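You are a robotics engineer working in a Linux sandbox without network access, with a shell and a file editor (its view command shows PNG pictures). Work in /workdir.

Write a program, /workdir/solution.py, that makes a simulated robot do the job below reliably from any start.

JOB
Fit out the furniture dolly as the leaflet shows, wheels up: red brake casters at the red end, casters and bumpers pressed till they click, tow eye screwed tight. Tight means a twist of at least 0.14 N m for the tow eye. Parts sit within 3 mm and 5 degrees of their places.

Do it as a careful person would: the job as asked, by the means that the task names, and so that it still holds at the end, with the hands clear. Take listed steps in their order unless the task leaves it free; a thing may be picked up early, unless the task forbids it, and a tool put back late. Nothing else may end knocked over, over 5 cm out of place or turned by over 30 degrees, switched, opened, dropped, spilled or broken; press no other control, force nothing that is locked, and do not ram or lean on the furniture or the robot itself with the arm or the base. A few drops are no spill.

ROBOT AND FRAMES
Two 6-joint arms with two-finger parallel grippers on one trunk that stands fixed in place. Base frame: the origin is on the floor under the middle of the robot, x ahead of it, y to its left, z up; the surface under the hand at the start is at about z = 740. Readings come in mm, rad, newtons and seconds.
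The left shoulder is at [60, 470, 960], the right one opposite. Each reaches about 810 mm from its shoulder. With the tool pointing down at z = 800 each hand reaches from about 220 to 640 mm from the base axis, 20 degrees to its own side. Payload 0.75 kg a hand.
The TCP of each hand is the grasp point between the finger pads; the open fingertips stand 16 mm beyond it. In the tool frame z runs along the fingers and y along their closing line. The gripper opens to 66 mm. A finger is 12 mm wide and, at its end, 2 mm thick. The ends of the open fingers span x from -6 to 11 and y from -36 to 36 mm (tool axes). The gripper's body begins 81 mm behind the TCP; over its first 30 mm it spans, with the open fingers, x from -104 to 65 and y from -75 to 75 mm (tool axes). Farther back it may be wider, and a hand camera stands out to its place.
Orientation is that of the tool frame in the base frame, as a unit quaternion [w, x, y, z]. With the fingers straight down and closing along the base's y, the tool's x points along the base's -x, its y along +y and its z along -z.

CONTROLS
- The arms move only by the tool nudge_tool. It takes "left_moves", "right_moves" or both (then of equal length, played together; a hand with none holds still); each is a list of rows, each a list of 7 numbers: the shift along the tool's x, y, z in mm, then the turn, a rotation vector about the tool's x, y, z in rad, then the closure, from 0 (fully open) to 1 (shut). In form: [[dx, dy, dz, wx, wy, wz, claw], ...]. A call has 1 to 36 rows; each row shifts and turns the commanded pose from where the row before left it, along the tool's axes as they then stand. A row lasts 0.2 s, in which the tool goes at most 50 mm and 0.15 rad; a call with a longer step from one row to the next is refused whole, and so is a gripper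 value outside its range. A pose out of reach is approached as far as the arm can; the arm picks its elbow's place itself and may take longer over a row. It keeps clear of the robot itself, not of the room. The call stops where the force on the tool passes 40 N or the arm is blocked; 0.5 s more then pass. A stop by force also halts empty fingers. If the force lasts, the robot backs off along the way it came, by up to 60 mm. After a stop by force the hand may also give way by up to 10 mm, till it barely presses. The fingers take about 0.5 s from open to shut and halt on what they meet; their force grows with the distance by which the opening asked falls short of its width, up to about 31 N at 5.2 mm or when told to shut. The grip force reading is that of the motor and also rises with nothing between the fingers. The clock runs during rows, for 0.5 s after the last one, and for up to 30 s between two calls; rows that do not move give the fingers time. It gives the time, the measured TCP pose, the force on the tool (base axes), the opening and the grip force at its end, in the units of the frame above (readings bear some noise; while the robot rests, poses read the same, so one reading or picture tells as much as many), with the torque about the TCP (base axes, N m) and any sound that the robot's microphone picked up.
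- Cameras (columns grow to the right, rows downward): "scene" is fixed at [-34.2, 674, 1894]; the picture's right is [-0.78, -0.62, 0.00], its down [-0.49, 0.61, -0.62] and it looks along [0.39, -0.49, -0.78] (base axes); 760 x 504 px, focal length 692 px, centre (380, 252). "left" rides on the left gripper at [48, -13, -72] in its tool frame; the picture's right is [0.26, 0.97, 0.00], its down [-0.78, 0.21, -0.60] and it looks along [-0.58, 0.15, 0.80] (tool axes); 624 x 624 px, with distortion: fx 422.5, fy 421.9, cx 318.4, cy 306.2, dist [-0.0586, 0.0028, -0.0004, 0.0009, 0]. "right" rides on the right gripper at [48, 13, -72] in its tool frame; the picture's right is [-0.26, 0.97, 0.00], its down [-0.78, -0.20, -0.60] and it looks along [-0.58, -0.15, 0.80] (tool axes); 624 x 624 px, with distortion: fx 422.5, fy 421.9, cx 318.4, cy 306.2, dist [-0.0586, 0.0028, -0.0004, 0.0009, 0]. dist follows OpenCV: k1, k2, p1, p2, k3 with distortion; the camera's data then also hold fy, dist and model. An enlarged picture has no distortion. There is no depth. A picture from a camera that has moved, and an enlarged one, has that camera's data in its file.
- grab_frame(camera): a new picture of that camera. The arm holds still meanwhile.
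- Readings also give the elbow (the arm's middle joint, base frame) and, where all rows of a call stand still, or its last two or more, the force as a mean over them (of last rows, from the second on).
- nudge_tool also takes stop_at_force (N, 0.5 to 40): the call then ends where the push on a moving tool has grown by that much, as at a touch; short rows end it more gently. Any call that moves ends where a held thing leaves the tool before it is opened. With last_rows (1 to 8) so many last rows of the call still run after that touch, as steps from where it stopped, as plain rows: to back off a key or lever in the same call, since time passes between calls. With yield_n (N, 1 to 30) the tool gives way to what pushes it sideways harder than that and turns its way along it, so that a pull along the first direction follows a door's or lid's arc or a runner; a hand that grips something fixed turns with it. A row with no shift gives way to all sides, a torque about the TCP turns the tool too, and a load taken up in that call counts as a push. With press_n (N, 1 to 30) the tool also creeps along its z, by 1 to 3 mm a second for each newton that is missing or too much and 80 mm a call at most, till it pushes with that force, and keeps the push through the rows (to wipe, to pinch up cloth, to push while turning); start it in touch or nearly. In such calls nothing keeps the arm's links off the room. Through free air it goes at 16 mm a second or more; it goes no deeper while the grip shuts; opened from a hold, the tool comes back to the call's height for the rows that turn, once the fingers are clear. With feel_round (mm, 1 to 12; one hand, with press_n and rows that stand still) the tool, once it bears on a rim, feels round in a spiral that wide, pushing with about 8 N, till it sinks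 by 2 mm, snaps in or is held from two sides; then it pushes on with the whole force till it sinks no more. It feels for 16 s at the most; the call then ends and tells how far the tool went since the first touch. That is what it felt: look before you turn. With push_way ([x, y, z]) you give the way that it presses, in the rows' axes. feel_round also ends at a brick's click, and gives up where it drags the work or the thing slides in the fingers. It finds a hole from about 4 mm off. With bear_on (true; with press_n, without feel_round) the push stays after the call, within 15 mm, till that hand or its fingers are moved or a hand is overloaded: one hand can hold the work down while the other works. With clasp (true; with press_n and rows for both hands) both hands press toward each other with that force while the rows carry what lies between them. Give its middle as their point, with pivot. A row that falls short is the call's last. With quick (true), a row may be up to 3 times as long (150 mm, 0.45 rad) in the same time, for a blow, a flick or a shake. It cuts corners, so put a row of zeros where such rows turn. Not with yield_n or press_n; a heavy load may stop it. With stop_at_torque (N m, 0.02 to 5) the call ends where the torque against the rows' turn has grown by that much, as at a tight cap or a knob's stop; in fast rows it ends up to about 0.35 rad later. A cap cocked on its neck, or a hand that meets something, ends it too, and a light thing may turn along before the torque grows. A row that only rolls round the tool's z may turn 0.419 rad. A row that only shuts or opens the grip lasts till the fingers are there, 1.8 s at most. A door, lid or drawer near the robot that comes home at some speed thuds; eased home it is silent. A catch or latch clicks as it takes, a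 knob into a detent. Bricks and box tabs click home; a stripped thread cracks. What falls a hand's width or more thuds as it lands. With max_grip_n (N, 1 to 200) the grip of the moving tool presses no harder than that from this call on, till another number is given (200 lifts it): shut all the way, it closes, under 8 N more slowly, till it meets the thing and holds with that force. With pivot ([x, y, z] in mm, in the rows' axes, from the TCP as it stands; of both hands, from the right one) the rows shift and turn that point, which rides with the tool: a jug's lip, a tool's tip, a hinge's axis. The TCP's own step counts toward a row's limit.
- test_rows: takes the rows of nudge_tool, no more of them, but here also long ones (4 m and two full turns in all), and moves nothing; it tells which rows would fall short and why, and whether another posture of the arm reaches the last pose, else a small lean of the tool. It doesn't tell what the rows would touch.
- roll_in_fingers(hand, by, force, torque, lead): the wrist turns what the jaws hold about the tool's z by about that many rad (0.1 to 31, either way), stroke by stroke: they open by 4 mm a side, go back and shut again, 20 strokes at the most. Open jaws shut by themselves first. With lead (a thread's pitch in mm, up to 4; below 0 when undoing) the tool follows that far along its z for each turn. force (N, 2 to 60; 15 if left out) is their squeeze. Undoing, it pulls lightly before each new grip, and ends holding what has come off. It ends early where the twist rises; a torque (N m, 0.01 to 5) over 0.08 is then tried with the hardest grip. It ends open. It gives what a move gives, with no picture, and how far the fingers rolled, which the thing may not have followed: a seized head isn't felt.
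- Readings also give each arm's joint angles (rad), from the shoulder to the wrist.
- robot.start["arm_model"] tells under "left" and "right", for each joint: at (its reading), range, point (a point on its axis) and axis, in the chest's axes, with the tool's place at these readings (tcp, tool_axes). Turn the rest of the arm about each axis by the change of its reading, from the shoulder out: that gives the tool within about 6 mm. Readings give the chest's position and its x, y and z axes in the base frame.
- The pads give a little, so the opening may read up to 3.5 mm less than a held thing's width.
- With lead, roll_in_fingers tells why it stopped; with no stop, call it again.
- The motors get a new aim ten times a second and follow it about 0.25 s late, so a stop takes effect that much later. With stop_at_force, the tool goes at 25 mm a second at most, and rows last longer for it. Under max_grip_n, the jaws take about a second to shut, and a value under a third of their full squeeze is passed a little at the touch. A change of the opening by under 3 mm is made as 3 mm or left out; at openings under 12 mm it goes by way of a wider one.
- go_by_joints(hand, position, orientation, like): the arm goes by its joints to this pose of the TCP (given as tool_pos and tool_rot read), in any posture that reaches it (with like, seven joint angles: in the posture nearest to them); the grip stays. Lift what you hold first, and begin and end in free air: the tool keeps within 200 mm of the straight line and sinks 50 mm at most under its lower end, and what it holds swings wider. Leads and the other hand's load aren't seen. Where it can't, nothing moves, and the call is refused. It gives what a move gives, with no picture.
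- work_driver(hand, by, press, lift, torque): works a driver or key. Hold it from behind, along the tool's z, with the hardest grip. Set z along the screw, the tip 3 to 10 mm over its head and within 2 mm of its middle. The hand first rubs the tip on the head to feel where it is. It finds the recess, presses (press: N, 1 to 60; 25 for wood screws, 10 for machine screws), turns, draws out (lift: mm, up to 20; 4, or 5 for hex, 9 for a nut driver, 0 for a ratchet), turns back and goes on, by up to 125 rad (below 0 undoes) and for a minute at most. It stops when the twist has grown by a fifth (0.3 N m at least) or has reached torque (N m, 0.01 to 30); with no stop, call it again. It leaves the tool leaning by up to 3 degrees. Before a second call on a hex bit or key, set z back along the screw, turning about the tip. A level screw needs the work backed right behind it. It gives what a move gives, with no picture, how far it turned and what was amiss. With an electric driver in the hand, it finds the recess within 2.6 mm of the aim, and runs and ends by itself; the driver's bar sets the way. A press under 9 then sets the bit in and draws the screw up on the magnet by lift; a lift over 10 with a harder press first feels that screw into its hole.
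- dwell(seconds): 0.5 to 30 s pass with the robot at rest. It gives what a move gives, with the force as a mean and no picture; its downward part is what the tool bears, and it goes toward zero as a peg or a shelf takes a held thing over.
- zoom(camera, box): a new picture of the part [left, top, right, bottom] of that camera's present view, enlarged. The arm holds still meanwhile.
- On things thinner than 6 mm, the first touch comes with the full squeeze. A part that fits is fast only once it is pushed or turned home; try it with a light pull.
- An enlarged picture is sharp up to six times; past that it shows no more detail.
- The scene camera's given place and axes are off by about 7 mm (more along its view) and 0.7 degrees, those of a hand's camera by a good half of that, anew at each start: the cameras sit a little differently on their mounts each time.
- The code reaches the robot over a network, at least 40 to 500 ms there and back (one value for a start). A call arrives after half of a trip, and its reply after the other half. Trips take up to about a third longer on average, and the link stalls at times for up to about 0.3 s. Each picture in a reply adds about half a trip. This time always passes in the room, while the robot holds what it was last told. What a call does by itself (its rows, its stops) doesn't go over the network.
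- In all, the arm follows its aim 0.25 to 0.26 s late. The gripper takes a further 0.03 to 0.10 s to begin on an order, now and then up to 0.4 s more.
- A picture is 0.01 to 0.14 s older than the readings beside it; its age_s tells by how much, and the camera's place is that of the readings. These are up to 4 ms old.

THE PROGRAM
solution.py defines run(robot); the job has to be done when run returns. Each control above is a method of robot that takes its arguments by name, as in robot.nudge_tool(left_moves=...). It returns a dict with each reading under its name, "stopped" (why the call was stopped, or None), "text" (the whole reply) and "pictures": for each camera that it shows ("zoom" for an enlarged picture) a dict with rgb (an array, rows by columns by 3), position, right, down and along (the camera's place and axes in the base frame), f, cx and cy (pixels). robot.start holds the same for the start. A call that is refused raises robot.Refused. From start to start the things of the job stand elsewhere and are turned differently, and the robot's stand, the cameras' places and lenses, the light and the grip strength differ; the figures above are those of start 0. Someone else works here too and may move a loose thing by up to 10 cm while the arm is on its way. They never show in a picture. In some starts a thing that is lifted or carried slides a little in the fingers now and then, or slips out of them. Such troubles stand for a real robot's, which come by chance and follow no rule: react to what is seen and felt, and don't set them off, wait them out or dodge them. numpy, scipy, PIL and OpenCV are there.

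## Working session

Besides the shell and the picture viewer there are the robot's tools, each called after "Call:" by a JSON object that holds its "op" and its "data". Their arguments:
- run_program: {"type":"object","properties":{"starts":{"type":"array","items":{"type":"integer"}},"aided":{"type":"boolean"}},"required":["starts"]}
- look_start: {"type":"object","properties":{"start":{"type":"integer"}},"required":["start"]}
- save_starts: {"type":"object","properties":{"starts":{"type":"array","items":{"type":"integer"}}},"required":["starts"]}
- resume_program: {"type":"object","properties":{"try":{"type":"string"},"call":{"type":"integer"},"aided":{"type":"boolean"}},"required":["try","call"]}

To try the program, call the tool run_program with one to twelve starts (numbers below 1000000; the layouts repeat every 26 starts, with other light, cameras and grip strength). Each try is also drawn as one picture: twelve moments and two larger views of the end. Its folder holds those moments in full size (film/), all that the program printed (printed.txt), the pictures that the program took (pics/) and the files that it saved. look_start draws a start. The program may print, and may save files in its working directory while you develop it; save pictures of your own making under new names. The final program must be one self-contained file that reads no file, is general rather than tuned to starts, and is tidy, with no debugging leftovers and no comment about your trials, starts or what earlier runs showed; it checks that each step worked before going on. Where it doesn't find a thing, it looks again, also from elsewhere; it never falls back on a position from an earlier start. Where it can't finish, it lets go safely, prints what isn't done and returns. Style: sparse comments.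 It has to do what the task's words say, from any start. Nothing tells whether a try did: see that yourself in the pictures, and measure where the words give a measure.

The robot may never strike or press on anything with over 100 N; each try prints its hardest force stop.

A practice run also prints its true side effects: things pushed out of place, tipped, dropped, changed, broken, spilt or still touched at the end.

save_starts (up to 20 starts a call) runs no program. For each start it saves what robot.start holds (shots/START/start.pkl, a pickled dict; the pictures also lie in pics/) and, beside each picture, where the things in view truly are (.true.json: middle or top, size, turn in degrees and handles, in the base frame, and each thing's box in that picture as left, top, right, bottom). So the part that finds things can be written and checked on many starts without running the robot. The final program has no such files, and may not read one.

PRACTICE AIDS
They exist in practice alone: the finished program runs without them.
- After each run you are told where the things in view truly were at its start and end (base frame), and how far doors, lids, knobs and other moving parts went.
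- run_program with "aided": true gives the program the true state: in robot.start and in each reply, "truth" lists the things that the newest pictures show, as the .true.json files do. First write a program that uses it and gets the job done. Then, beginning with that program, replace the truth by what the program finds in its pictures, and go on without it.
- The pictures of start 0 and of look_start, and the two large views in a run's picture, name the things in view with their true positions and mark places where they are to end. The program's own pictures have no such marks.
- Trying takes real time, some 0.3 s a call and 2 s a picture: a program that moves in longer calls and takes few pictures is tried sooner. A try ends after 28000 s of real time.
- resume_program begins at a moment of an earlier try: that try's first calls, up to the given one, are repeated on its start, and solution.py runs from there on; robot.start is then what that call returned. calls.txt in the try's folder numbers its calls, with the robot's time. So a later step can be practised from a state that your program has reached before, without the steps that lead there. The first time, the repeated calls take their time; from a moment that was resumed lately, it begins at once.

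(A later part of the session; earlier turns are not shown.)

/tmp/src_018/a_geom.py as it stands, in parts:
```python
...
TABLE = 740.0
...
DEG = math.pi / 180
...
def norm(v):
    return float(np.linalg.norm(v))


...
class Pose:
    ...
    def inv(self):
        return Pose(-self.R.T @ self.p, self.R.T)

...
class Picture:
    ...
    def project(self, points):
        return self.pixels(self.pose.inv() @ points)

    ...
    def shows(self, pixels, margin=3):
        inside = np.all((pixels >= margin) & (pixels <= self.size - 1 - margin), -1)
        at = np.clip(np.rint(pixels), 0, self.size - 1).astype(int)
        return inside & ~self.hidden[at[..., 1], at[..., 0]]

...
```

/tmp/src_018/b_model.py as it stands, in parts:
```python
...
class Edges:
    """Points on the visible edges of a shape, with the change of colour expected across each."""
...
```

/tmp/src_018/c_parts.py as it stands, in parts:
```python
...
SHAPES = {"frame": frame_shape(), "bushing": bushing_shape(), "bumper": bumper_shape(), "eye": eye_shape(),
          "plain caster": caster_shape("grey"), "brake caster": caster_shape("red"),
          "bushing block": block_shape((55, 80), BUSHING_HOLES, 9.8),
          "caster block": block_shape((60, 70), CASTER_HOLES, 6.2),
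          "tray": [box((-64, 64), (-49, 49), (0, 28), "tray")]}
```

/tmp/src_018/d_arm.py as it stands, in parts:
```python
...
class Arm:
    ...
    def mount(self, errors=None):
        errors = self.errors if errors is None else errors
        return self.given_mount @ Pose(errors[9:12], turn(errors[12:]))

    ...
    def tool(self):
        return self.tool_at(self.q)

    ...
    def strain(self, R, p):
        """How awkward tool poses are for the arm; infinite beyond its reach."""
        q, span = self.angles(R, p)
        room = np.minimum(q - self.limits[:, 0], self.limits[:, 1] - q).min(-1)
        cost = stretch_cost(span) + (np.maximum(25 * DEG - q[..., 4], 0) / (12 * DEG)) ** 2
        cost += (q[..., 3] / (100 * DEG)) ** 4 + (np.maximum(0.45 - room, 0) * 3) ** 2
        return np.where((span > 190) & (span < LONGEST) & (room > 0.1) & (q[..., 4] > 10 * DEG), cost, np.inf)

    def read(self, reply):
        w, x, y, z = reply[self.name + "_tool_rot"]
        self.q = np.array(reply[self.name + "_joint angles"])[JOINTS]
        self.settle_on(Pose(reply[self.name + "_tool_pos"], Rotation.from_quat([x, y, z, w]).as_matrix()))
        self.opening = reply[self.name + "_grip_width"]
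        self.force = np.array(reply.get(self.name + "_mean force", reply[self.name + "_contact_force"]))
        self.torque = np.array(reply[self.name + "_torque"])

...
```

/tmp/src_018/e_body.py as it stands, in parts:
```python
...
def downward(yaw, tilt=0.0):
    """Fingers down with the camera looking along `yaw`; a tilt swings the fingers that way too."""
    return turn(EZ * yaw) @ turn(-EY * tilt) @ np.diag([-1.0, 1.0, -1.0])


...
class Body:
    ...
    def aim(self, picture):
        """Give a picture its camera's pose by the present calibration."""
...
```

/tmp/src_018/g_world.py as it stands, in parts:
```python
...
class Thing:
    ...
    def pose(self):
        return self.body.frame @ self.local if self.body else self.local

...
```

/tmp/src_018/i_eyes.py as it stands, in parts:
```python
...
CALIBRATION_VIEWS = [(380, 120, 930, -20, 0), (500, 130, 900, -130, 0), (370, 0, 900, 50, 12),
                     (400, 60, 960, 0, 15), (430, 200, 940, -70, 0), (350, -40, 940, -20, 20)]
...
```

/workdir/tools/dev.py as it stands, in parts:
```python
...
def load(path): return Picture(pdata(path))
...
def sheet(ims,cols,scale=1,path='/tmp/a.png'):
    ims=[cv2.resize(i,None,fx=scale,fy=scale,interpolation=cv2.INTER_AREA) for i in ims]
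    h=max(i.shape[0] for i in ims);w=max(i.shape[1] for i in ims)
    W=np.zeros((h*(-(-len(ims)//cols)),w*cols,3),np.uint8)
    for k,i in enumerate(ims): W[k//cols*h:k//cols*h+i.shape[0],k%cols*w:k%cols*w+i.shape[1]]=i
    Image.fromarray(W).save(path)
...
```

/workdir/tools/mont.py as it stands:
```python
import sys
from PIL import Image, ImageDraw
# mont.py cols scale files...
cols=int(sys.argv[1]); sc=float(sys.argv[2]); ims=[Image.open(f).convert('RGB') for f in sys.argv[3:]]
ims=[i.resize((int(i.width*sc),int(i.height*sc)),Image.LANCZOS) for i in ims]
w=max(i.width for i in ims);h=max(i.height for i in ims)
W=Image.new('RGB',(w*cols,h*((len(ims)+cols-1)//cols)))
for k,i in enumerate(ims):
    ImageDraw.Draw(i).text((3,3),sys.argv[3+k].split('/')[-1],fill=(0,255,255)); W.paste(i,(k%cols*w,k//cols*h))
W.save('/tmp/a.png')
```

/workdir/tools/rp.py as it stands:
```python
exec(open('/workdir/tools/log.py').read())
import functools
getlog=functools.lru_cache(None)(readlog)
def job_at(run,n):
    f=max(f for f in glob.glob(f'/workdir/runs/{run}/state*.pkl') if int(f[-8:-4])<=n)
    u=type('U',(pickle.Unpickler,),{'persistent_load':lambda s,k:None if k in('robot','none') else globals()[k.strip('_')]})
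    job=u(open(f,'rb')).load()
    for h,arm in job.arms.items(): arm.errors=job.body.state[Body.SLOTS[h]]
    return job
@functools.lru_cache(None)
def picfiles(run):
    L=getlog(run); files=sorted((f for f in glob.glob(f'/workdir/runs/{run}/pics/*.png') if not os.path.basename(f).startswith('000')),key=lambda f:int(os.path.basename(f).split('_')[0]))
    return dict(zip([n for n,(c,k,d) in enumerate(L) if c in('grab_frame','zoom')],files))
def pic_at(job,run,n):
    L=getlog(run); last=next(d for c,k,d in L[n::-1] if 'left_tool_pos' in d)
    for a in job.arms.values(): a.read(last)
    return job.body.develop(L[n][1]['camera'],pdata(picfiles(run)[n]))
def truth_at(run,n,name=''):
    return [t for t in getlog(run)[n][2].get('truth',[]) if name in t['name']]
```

```bash
cd /workdir; python3 tools/mont.py 3 0.75 runs/018_start26/pics/003_scene.png runs/018_start26/pics/00[456]_zoom.png runs/018_start34/pics/003_scene.png runs/018_start34/pics/00[456]_zoom.png runs/018_start34/pics/0{08,09,10,11,12}_left.png 2>/dev/null || python3 tools/mont.py 3 0.75 runs/018_start26/pics/003_scene.png runs/018_start26/pics/00[456]_zoom.png runs/018_start34/pics/003_scene.png runs/018_start34/pics/00[456]_zoom.png $(ls runs/018_start34/pics/0[01]*_left.png | sed -n 2p); head -22 runs/018_start34/trace.txt | cut -c1-120; python3 - <<'EOF'
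import json,glob
for f in sorted(glob.glob('/workdir/runs/01[28]_start*/pics/000_scene.json')):
    d=json.load(open(f)); print(f.split('/')[3],d['position'],d['along'],d['f'])
EOF
```

```text
   0    0  survey 
   0    0   scene_views 
   5    9   scene_views = 
   5    9   find_frame  = True
   7   16   . frame 0.99/782 moved [ 17.8 -25.6   4.6] 7deg true[-11, 12, -5]/0
   9   21   . frame 0.97/697 moved [ 0.6 -4.2  0.8] 1deg true[15, 9, -1]/0
  11   28   . frame 0.93/684 moved [ 0.2  1.4 -1.1] 0deg true[13, 3, 1]/0
  14   39   . frame 0.92/749 moved [11.9  1.9 -0.9] 1deg true[2, 2, 1]/0
  16   44   . frame 0.94/856 moved [-1.7  1.9  1.6] 1deg true[8, -2, -2]/0
  18   51   . frame 1.00/657 moved [0.9 0.7 1.5] 0deg true[4, -1, -2]/0
  18   51   . eye 0.52/44 moved [  9.2 -11.3   0.3] 16deg true[-254, 196, 41]/0
  18   51   . eye 0.57/20 moved [-9.9 22.  -0.1] 135deg true[138, -273, 41]/0
  18   51   . eye 0.52/23 moved [-25.1 -21.   -0.2] 135deg true[-252, 179, 41]/0
  21   91   . bushing 0.65/44 moved [  1.8 -12.3   1.2] 1deg true[5, -3, -1]/0
  21   91   . eye 0.57/22 moved [-40.1 -21.9   0.4] 104deg true[-231, 176, 41]/0
  23   98   . bushing 0.75/48 moved [  0.9 -12.6   0.5] 0deg true[5, -3, -1]/0
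  23   98   . bushing 0.66/35 moved [-1.1  0.2 -0.3] 0deg true[6, -3, -1]/0
  23   98   . eye 0.55/18 moved [13.5 -4.6 -0.2] 89deg true[-20, -37, 41]/0
  23   98   . eye 0.50/58 moved [-27.7 -11.   -0.1] 0deg true[-237, 177, 41]/0
  23   98   . eye 0.60/50 moved [21.4  9.  -0.6] 12deg true[-279, 213, 42]/0
  27  112   . caster block 0.34/93 moved [  4.3 -11.   -3.6] 0deg 
  34  140   . eye 0.51/26 moved [-10.5 -23.8  -0.4] 120deg true[-285, 83, 42]/0
012_start0 [-34.2, 674.0, 1894.0] [0.3884, -0.4857, -0.7831] 692.4
012_start1 [121.5, -756.5, 1921.0] [0.1879, 0.57, -0.7999] 692.4
012_start10 [106.8, 594.6, 1879.4] [0.2659, -0.5116, -0.817] 692.4
012_start11 [286.7, 643.6, 1686.1] [0.1228, -0.4779, -0.8698] 616.8
012_start2 [180.9, 1059.3, 1594.2] [0.1763, -0.7775, -0.6036] 692.4
012_start3 [160.1, -367.7, 1628.3] [0.2776, 0.5519, -0.7863] 553.6
012_start4 [-88.2, -671.7, 1686.9] [0.4275, 0.4749, -0.7693] 587.0
012_start5 [261.9, 395.4, 1638.7] [0.1824, -0.5213, -0.8336] 567.7
012_start6 [-0.7, 984.7, 2248.6] [0.2763, -0.5129, -0.8128] 692.4
012_start7 [152.8, 549.9, 1606.1] [0.2649, -0.4638, -0.8454] 561.5
012_start8 [54.1, -809.7, 1581.5] [0.3025, 0.646, -0.7009] 572.5
012_start9 [324.2, -568.7, 1533.0] [0.1784, 0.6468, -0.7415] 595.8
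018_start26 [-930.3, -1275.4, 1995.6] [0.6149, 0.6036, -0.5075] 692.4
018_start29 [149.2, 589.4, 1619.6] [0.339, -0.4716, -0.814] 516.2
018_start30 [232.0, -629.7, 1505.5] [0.2019, 0.6793, -0.7055] 674.0
018_start31 [387.5, -688.6, 1545.2] [0.1519, 0.6448, -0.7491] 552.2
018_start32 [24.0, 1451.2, 1776.3] [0.2841, -0.7937, -0.538] 692.4
018_start34 [156.3, 765.8, 1464.2] [0.2487, -0.7152, -0.6532] 568.0
```

View /tmp/a.png

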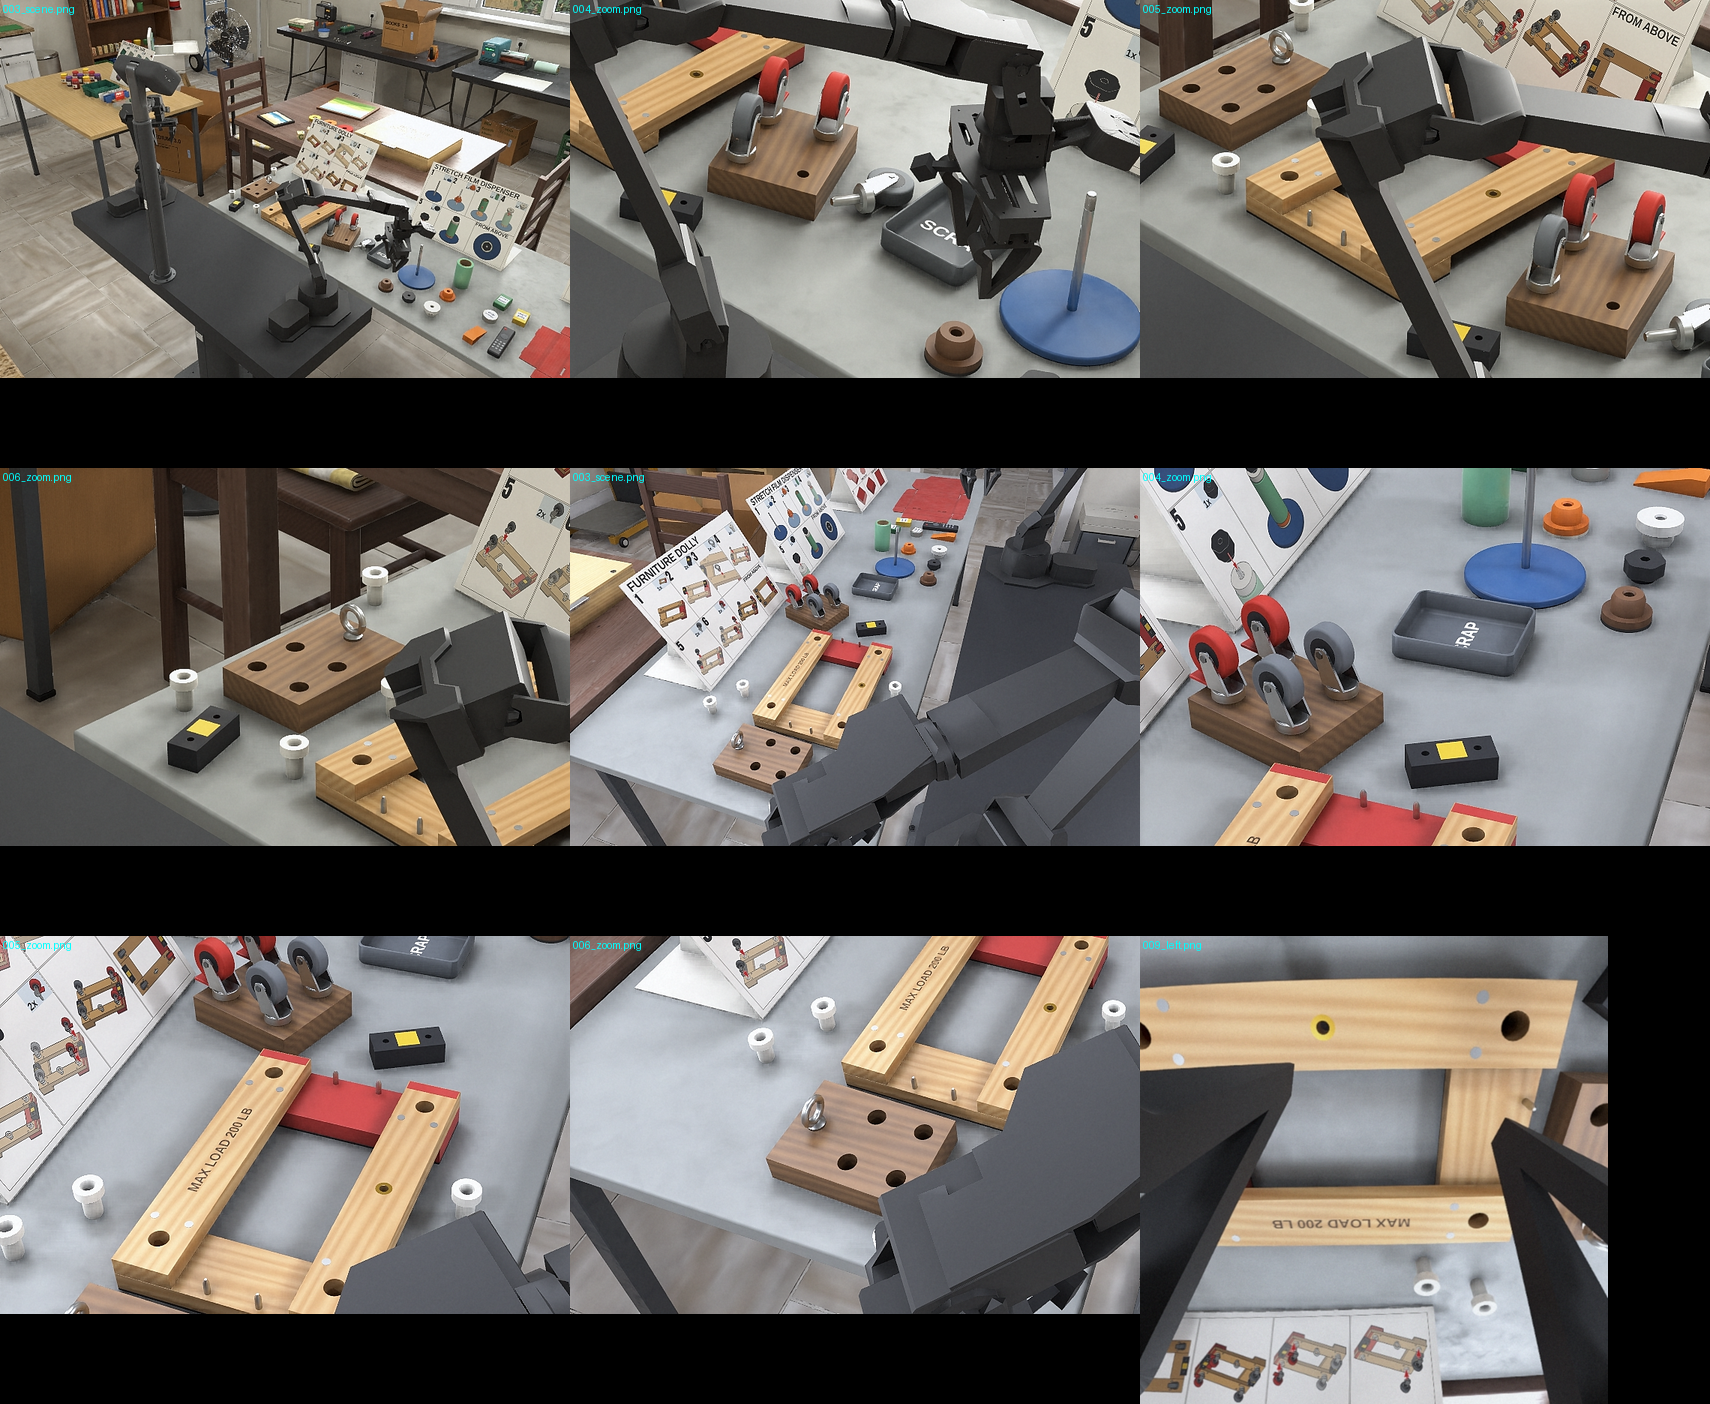

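```bash
cd /workdir; cat tools/log.py; cat tools/survey.py; cat > /tmp/s1.py <<'EOF'
exec(open('/workdir/tools/rp.py').read())
ims=[]
for run,n in (('018_start26',18),('018_start34',75)):
    job=job_at(run,n); print(job.body.state[30:36]*(1,1,1,1/DEG,1/DEG,1/DEG))
    for k in (2,3,4,5):
        p=pic_at(job,run,k); img=np.clip(p.rgb,0,255).astype(np.uint8); img[p.hidden]=img[p.hidden]//2+np.uint8([0,0,100])
        for x,y in np.rint(Edges(p,SHAPES['frame'],job.body.frame,(),4.0).pixels).astype(int): img[y:y+2,x:x+2]=(0,255,0)
        ims.append(img)
sheet(ims,4,.6)
EOF
python3 /tmp/s1.py
```

```text
exec(open('/workdir/tools/dev.py').read())
def readlog(run):
    L=[];f=open(f'/workdir/runs/{run}/log.pkl','rb')
    while True:
        try: L.append(pickle.load(f))
        except EOFError: return L
def start_of(run,L):
    s=dict(L[0][2]); s['pictures']={c:pdata(f'/workdir/runs/{run}/pics/000_{c}') for c in ('scene','left','right')}; return s
def pictures_of(run,L):
    """[(file, camera, last readings, reply)] of all pictures taken by grab_frame/zoom"""
    files=sorted(f for f in glob.glob(f'/workdir/runs/{run}/pics/*.png') if not os.path.basename(f).startswith('000')); out=[]; last=L[0][2]; k=0
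    for name,kw,d in L[1:]:
        if 'left_tool_pos' in d: last=d
        if name in('grab_frame','zoom'): out.append((files[k],kw['camera'],last,d)); k+=1
    return out
def body_of(run,L):
    class R: start=start_of(run,L)
    return Body(R)
exec(open('/workdir/tools/log.py').read())
def survey(s):
    """calibrated body, pictures and truth of run 012"""
    run=f'012_start{s}'; L=readlog(run); b=body_of(run,L); T=L[0][2]['truth']
    allT={}
    for _,_,d in L:
        for t in d.get('truth',[]): allT[(t['name'],tuple(np.round(np.array(t['centre'])/10)))]=t
    T=[t for t in allT.values() if 'wheel' not in t['name']]
    cache=f'/tmp/survey{s}.pkl'
    pics=[]
    for f,c,last,d in pictures_of(run,L):
        for a in b.arms.values(): a.read(last)
        pics.append(b.develop(c,pdata(f)))
    if os.path.exists(cache): b.state[:],b.cov=pickle.load(open(cache,'rb'))
    else:
        b2=body_of(run,L); t=[t for t in T if t['name']=='dolly frame'][0]; b.reset_frame(flat(*t['centre'][:2],t['yaw']*DEG),.5,.2)
        for h in HANDS: b.arms[h].read(L[0][2]); b.calibrate_mount(b.develop(h,b.robot.start['pictures'][h]))
        for p in [pics[i] for i in (2,5,6,7,10,11,12)]:
            b.aim(p); F=b.frame; cov=about(spread(10,4),F.p-p.pose.p)
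            fit=locate(p,SHAPES['frame'],[F.turned(turn(p.pose.R[:,2]*a*DEG),p.pose.p) for a in(-3,0,3)],cov,60,tries=3)
            fit=refine(p,SHAPES['frame'],fit.pose,cov,prior=F)
            st,cv,su=b.learn(p,fit,lambda s:flat(*s[36:]),spread(.5,.15))
            if fit.score>.4: b.accept(st,cv)
        pickle.dump((b.state.copy(),b.cov),open(cache,'wb'))
    for p in pics: b.aim(p)
    return b,pics,T
[0. 0. 0. 0. 0. 0.]
[0. 0. 0. 0. 0. 0.]
```

View /tmp/a.png

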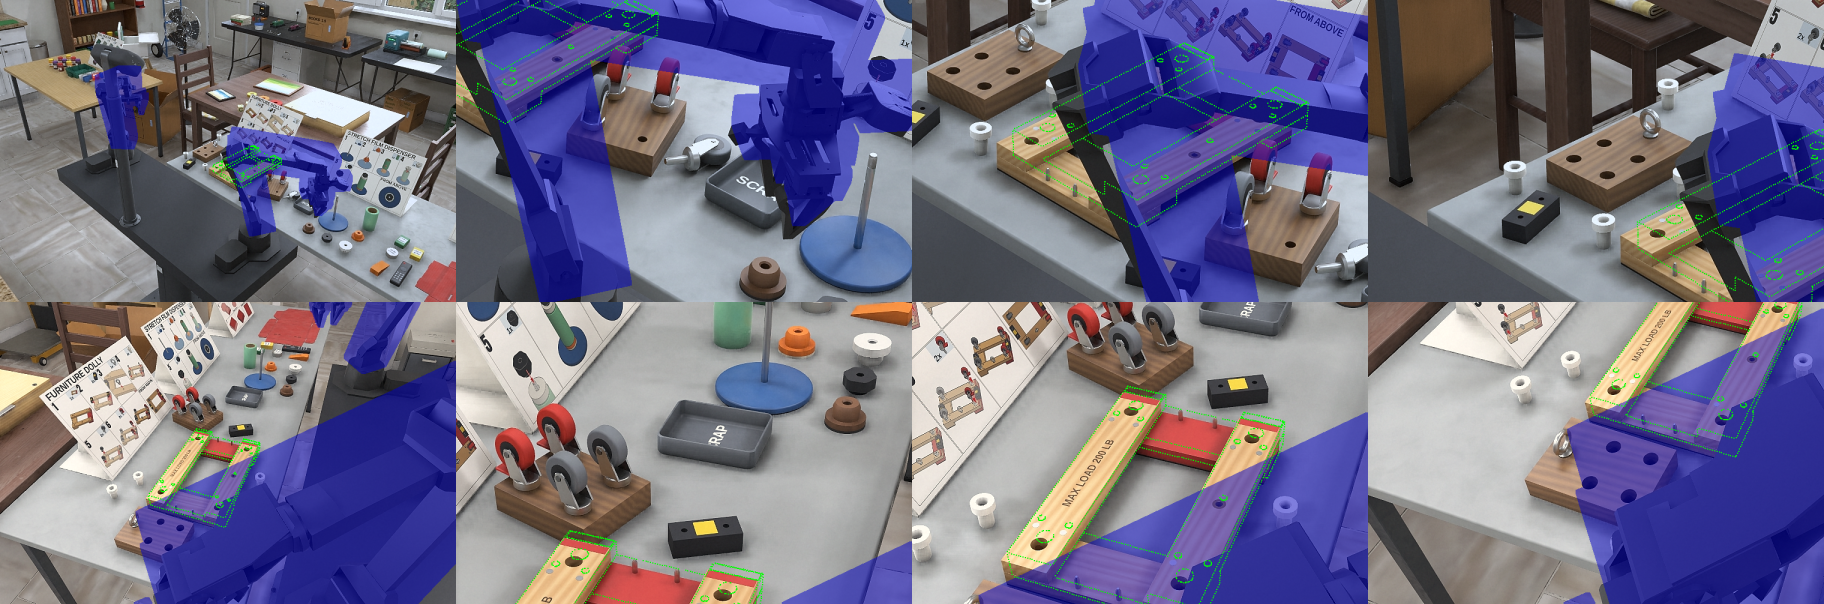

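```bash
cd /workdir
cat > /tmp/sv.py <<'EOF'
exec(open('/workdir/tools/rp.py').read())
run='018_start26'; job=job_at(run,18); b=job.body; b.state[:36]=0; p=pic_at(job,run,7); arm=b.arms['left']; b.aim(p)
P=np.array([(x,y,TABLE+25) for x in range(230,731,20) for y in range(-20,521,20)],float)
def cover(tool):
    p.pose=tool@arm.mount(); loc=p.pose.inv()@P; px=p.project(P)
    ok=(loc[:,2]>50)&(np.abs(loc[:,:2]).max(1)<1.1*loc[:,2])
    for d in ((0,0),(22,0),(-22,0),(0,22),(0,-22)): ok&=p.shows(px+d,3)
    ray=P-p.pose.p; dist=np.linalg.norm(ray,axis=1); el=-ray[:,2]/dist
    return ok*np.clip(360/dist,0,1)**2*np.clip((el-.45)/.3,0,1)
C=[]
for x in range(260,541,40):
  for y in range(40,481,40):
    for z in (960,1000,1040):
      for yaw in (-120,-90,-60,-30,0,30,60,90):
        for tilt in (-30,-15,0):
            T=Pose((x,y,z),downward(yaw*DEG,tilt*DEG))
            if x>460 and z<1000: continue
            if arm.strain(T.R,T.p)<1.2: C.append(((x,y,z,yaw,tilt),cover(T)))
print(len(C))
M=np.array([c for _,c in C]); base=[cover(Pose((x,y,z),downward(yaw*DEG,t*DEG))) for x,y,z,yaw,t in CALIBRATION_VIEWS[:3]]
def value(S):
    s=-np.sort(-np.array(S),0); return (1.5*s[0]+s[1]+.4*s[2]).mean(),s
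for n in (4,5):
    sel=list(np.random.default_rng(0).choice(len(C),n))
    for it in range(4):
        for k in range(n):
            rest=base+[M[i] for j,i in enumerate(sel) if j!=k]; s=-np.sort(-np.array(rest),0)[:3]
            t=-np.sort(-np.concatenate([np.broadcast_to(s,(len(M),)+s.shape),M[:,None]],1),1)
            sel[k]=int((1.5*np.sqrt(t[:,0])+np.sqrt(t[:,1])+.3*t[:,2]).mean(1).argmax())
    v,s=value(base+[M[i] for i in sel]); print(n,[C[i][0] for i in sel],v,(s[0]>.4).mean(),(s[1]>.4).mean(),(s[2]>.4).mean())
    print('\n'.join(''.join(str(min(int(c),9)) for c in row[::-1]) for row in (s>.4).sum(0).reshape(26,-1)[::-2]))
EOF
python3 /tmp/sv.py
```

```text
5111
4 [(540, 360, 1000, -60, -15), (420, 320, 1040, 0, -30), (500, 400, 1040, -120, -15), (300, 360, 1000, -90, -30)] 2.2171881178118813 0.945054945054945 0.8296703296703297 0.45879120879120877
0122222222333332211111000000
2223322223333222221111100000
2223333333322222221222110000
2233333333322222222233333222
2233334333333333233444433111
1344443333333331123445321112
1233443333323221245555442212
2223333333334433555555433222
2222222244444534555445532222
2223222222444433344454333332
3332222222233333333333212322
2222222222222333334433211210
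2222222222222222222111110000
5 [(540, 360, 1000, -60, -15), (540, 320, 1000, -90, -30), (300, 320, 1000, -90, -30), (300, 440, 1000, -90, -15), (420, 320, 1040, 0, -30)] 2.408459739009576 0.9574175824175825 0.8942307692307693 0.6510989010989011
1233222211222222212222110000
3333322212222233332222210000
3333333333333333332333221000
2333333333333333333344444222
2333343343333333233444444111
0155554433333331123444342112
2244544433323232245555553312
2224434422233333666555554322
2223444444444534555435443222
1223444443444433344453344332
2333333333333333333333223322
2233333333333333334443222210
2233333333333332222221111100
```

```bash
cd /workdir; sed -i 's/for tilt in (-30,-15,0):/for tilt in (-30,-15,0,15,30):/; s/1.5\*np.sqrt(t\[:,0\])+np.sqrt(t\[:,1\])+.3\*t\[:,2\]/4*np.minimum(t[:,0],.6)+t[:,0]+1.5*np.minimum(t[:,1],.6)+.2*t[:,2]/; s/for n in (4,5)/for n in (5,)/; s/range(-20,521,20)/range(-20,501,20)/; s/range(230,731,20)/range(230,731,20)/' /tmp/sv.py; sed -i 's/if x>460 and z<1000: continue/if x>460 and z<1000 or x>500 and y<300: continue/' /tmp/sv.py; python3 /tmp/sv.py
```

```text
8797
5 [(420, 320, 1040, 0, -30), (540, 320, 1000, -90, -30), (500, 80, 1000, -30, 15), (340, 200, 1040, 90, -30), (460, 320, 1040, -120, -30)] 2.3629410530707777 0.9985754985754985 0.9301994301994302 0.6210826210826211
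122333322222233211112221111
223333322222233332222221111
223333333332233332333222111
233333333332223333344444333
233333333333323233444444222
133333333333332235667664334
133333333334332245666664423
224444432223322555566666433
223433333333434444446554332
223433332333433344454455532
333222222223333333334334532
222222222222233334444333320
222222222222221222222221111
```

```bash
cd /workdir; wc -l src/*.py; ls; ls tools exp
```

```text
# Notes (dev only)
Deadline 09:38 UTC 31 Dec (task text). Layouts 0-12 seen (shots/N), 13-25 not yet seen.
   159 src/a_geom.py
   258 src/b_model.py
    87 src/c_parts.py
   177 src/d_arm.py
   203 src/e_body.py
   202 src/f_search.py
   238 src/g_world.py
   352 src/h_plan.py
   305 src/i_eyes.py
   396 src/j_hands.py
   160 src/k_job.py
  2537 total
__pycache__
exp
pics
runs
shots
solution.py
src
start0
tools
exp:
base.py
e1.py
e2.py
e3.py
e4.py
e5.py
e6.py
e7.py
e8.py
e9.py
spy.py
trace.py
views.py

tools:
cmd.py
cv.py
dev.py
ed.py
lay.py
log.py
mk.sh
mkworld.py
mont.py
p.py
plot.py
reach.py
relerr.py
rp.py
survey.py
t.py
tr.py
```

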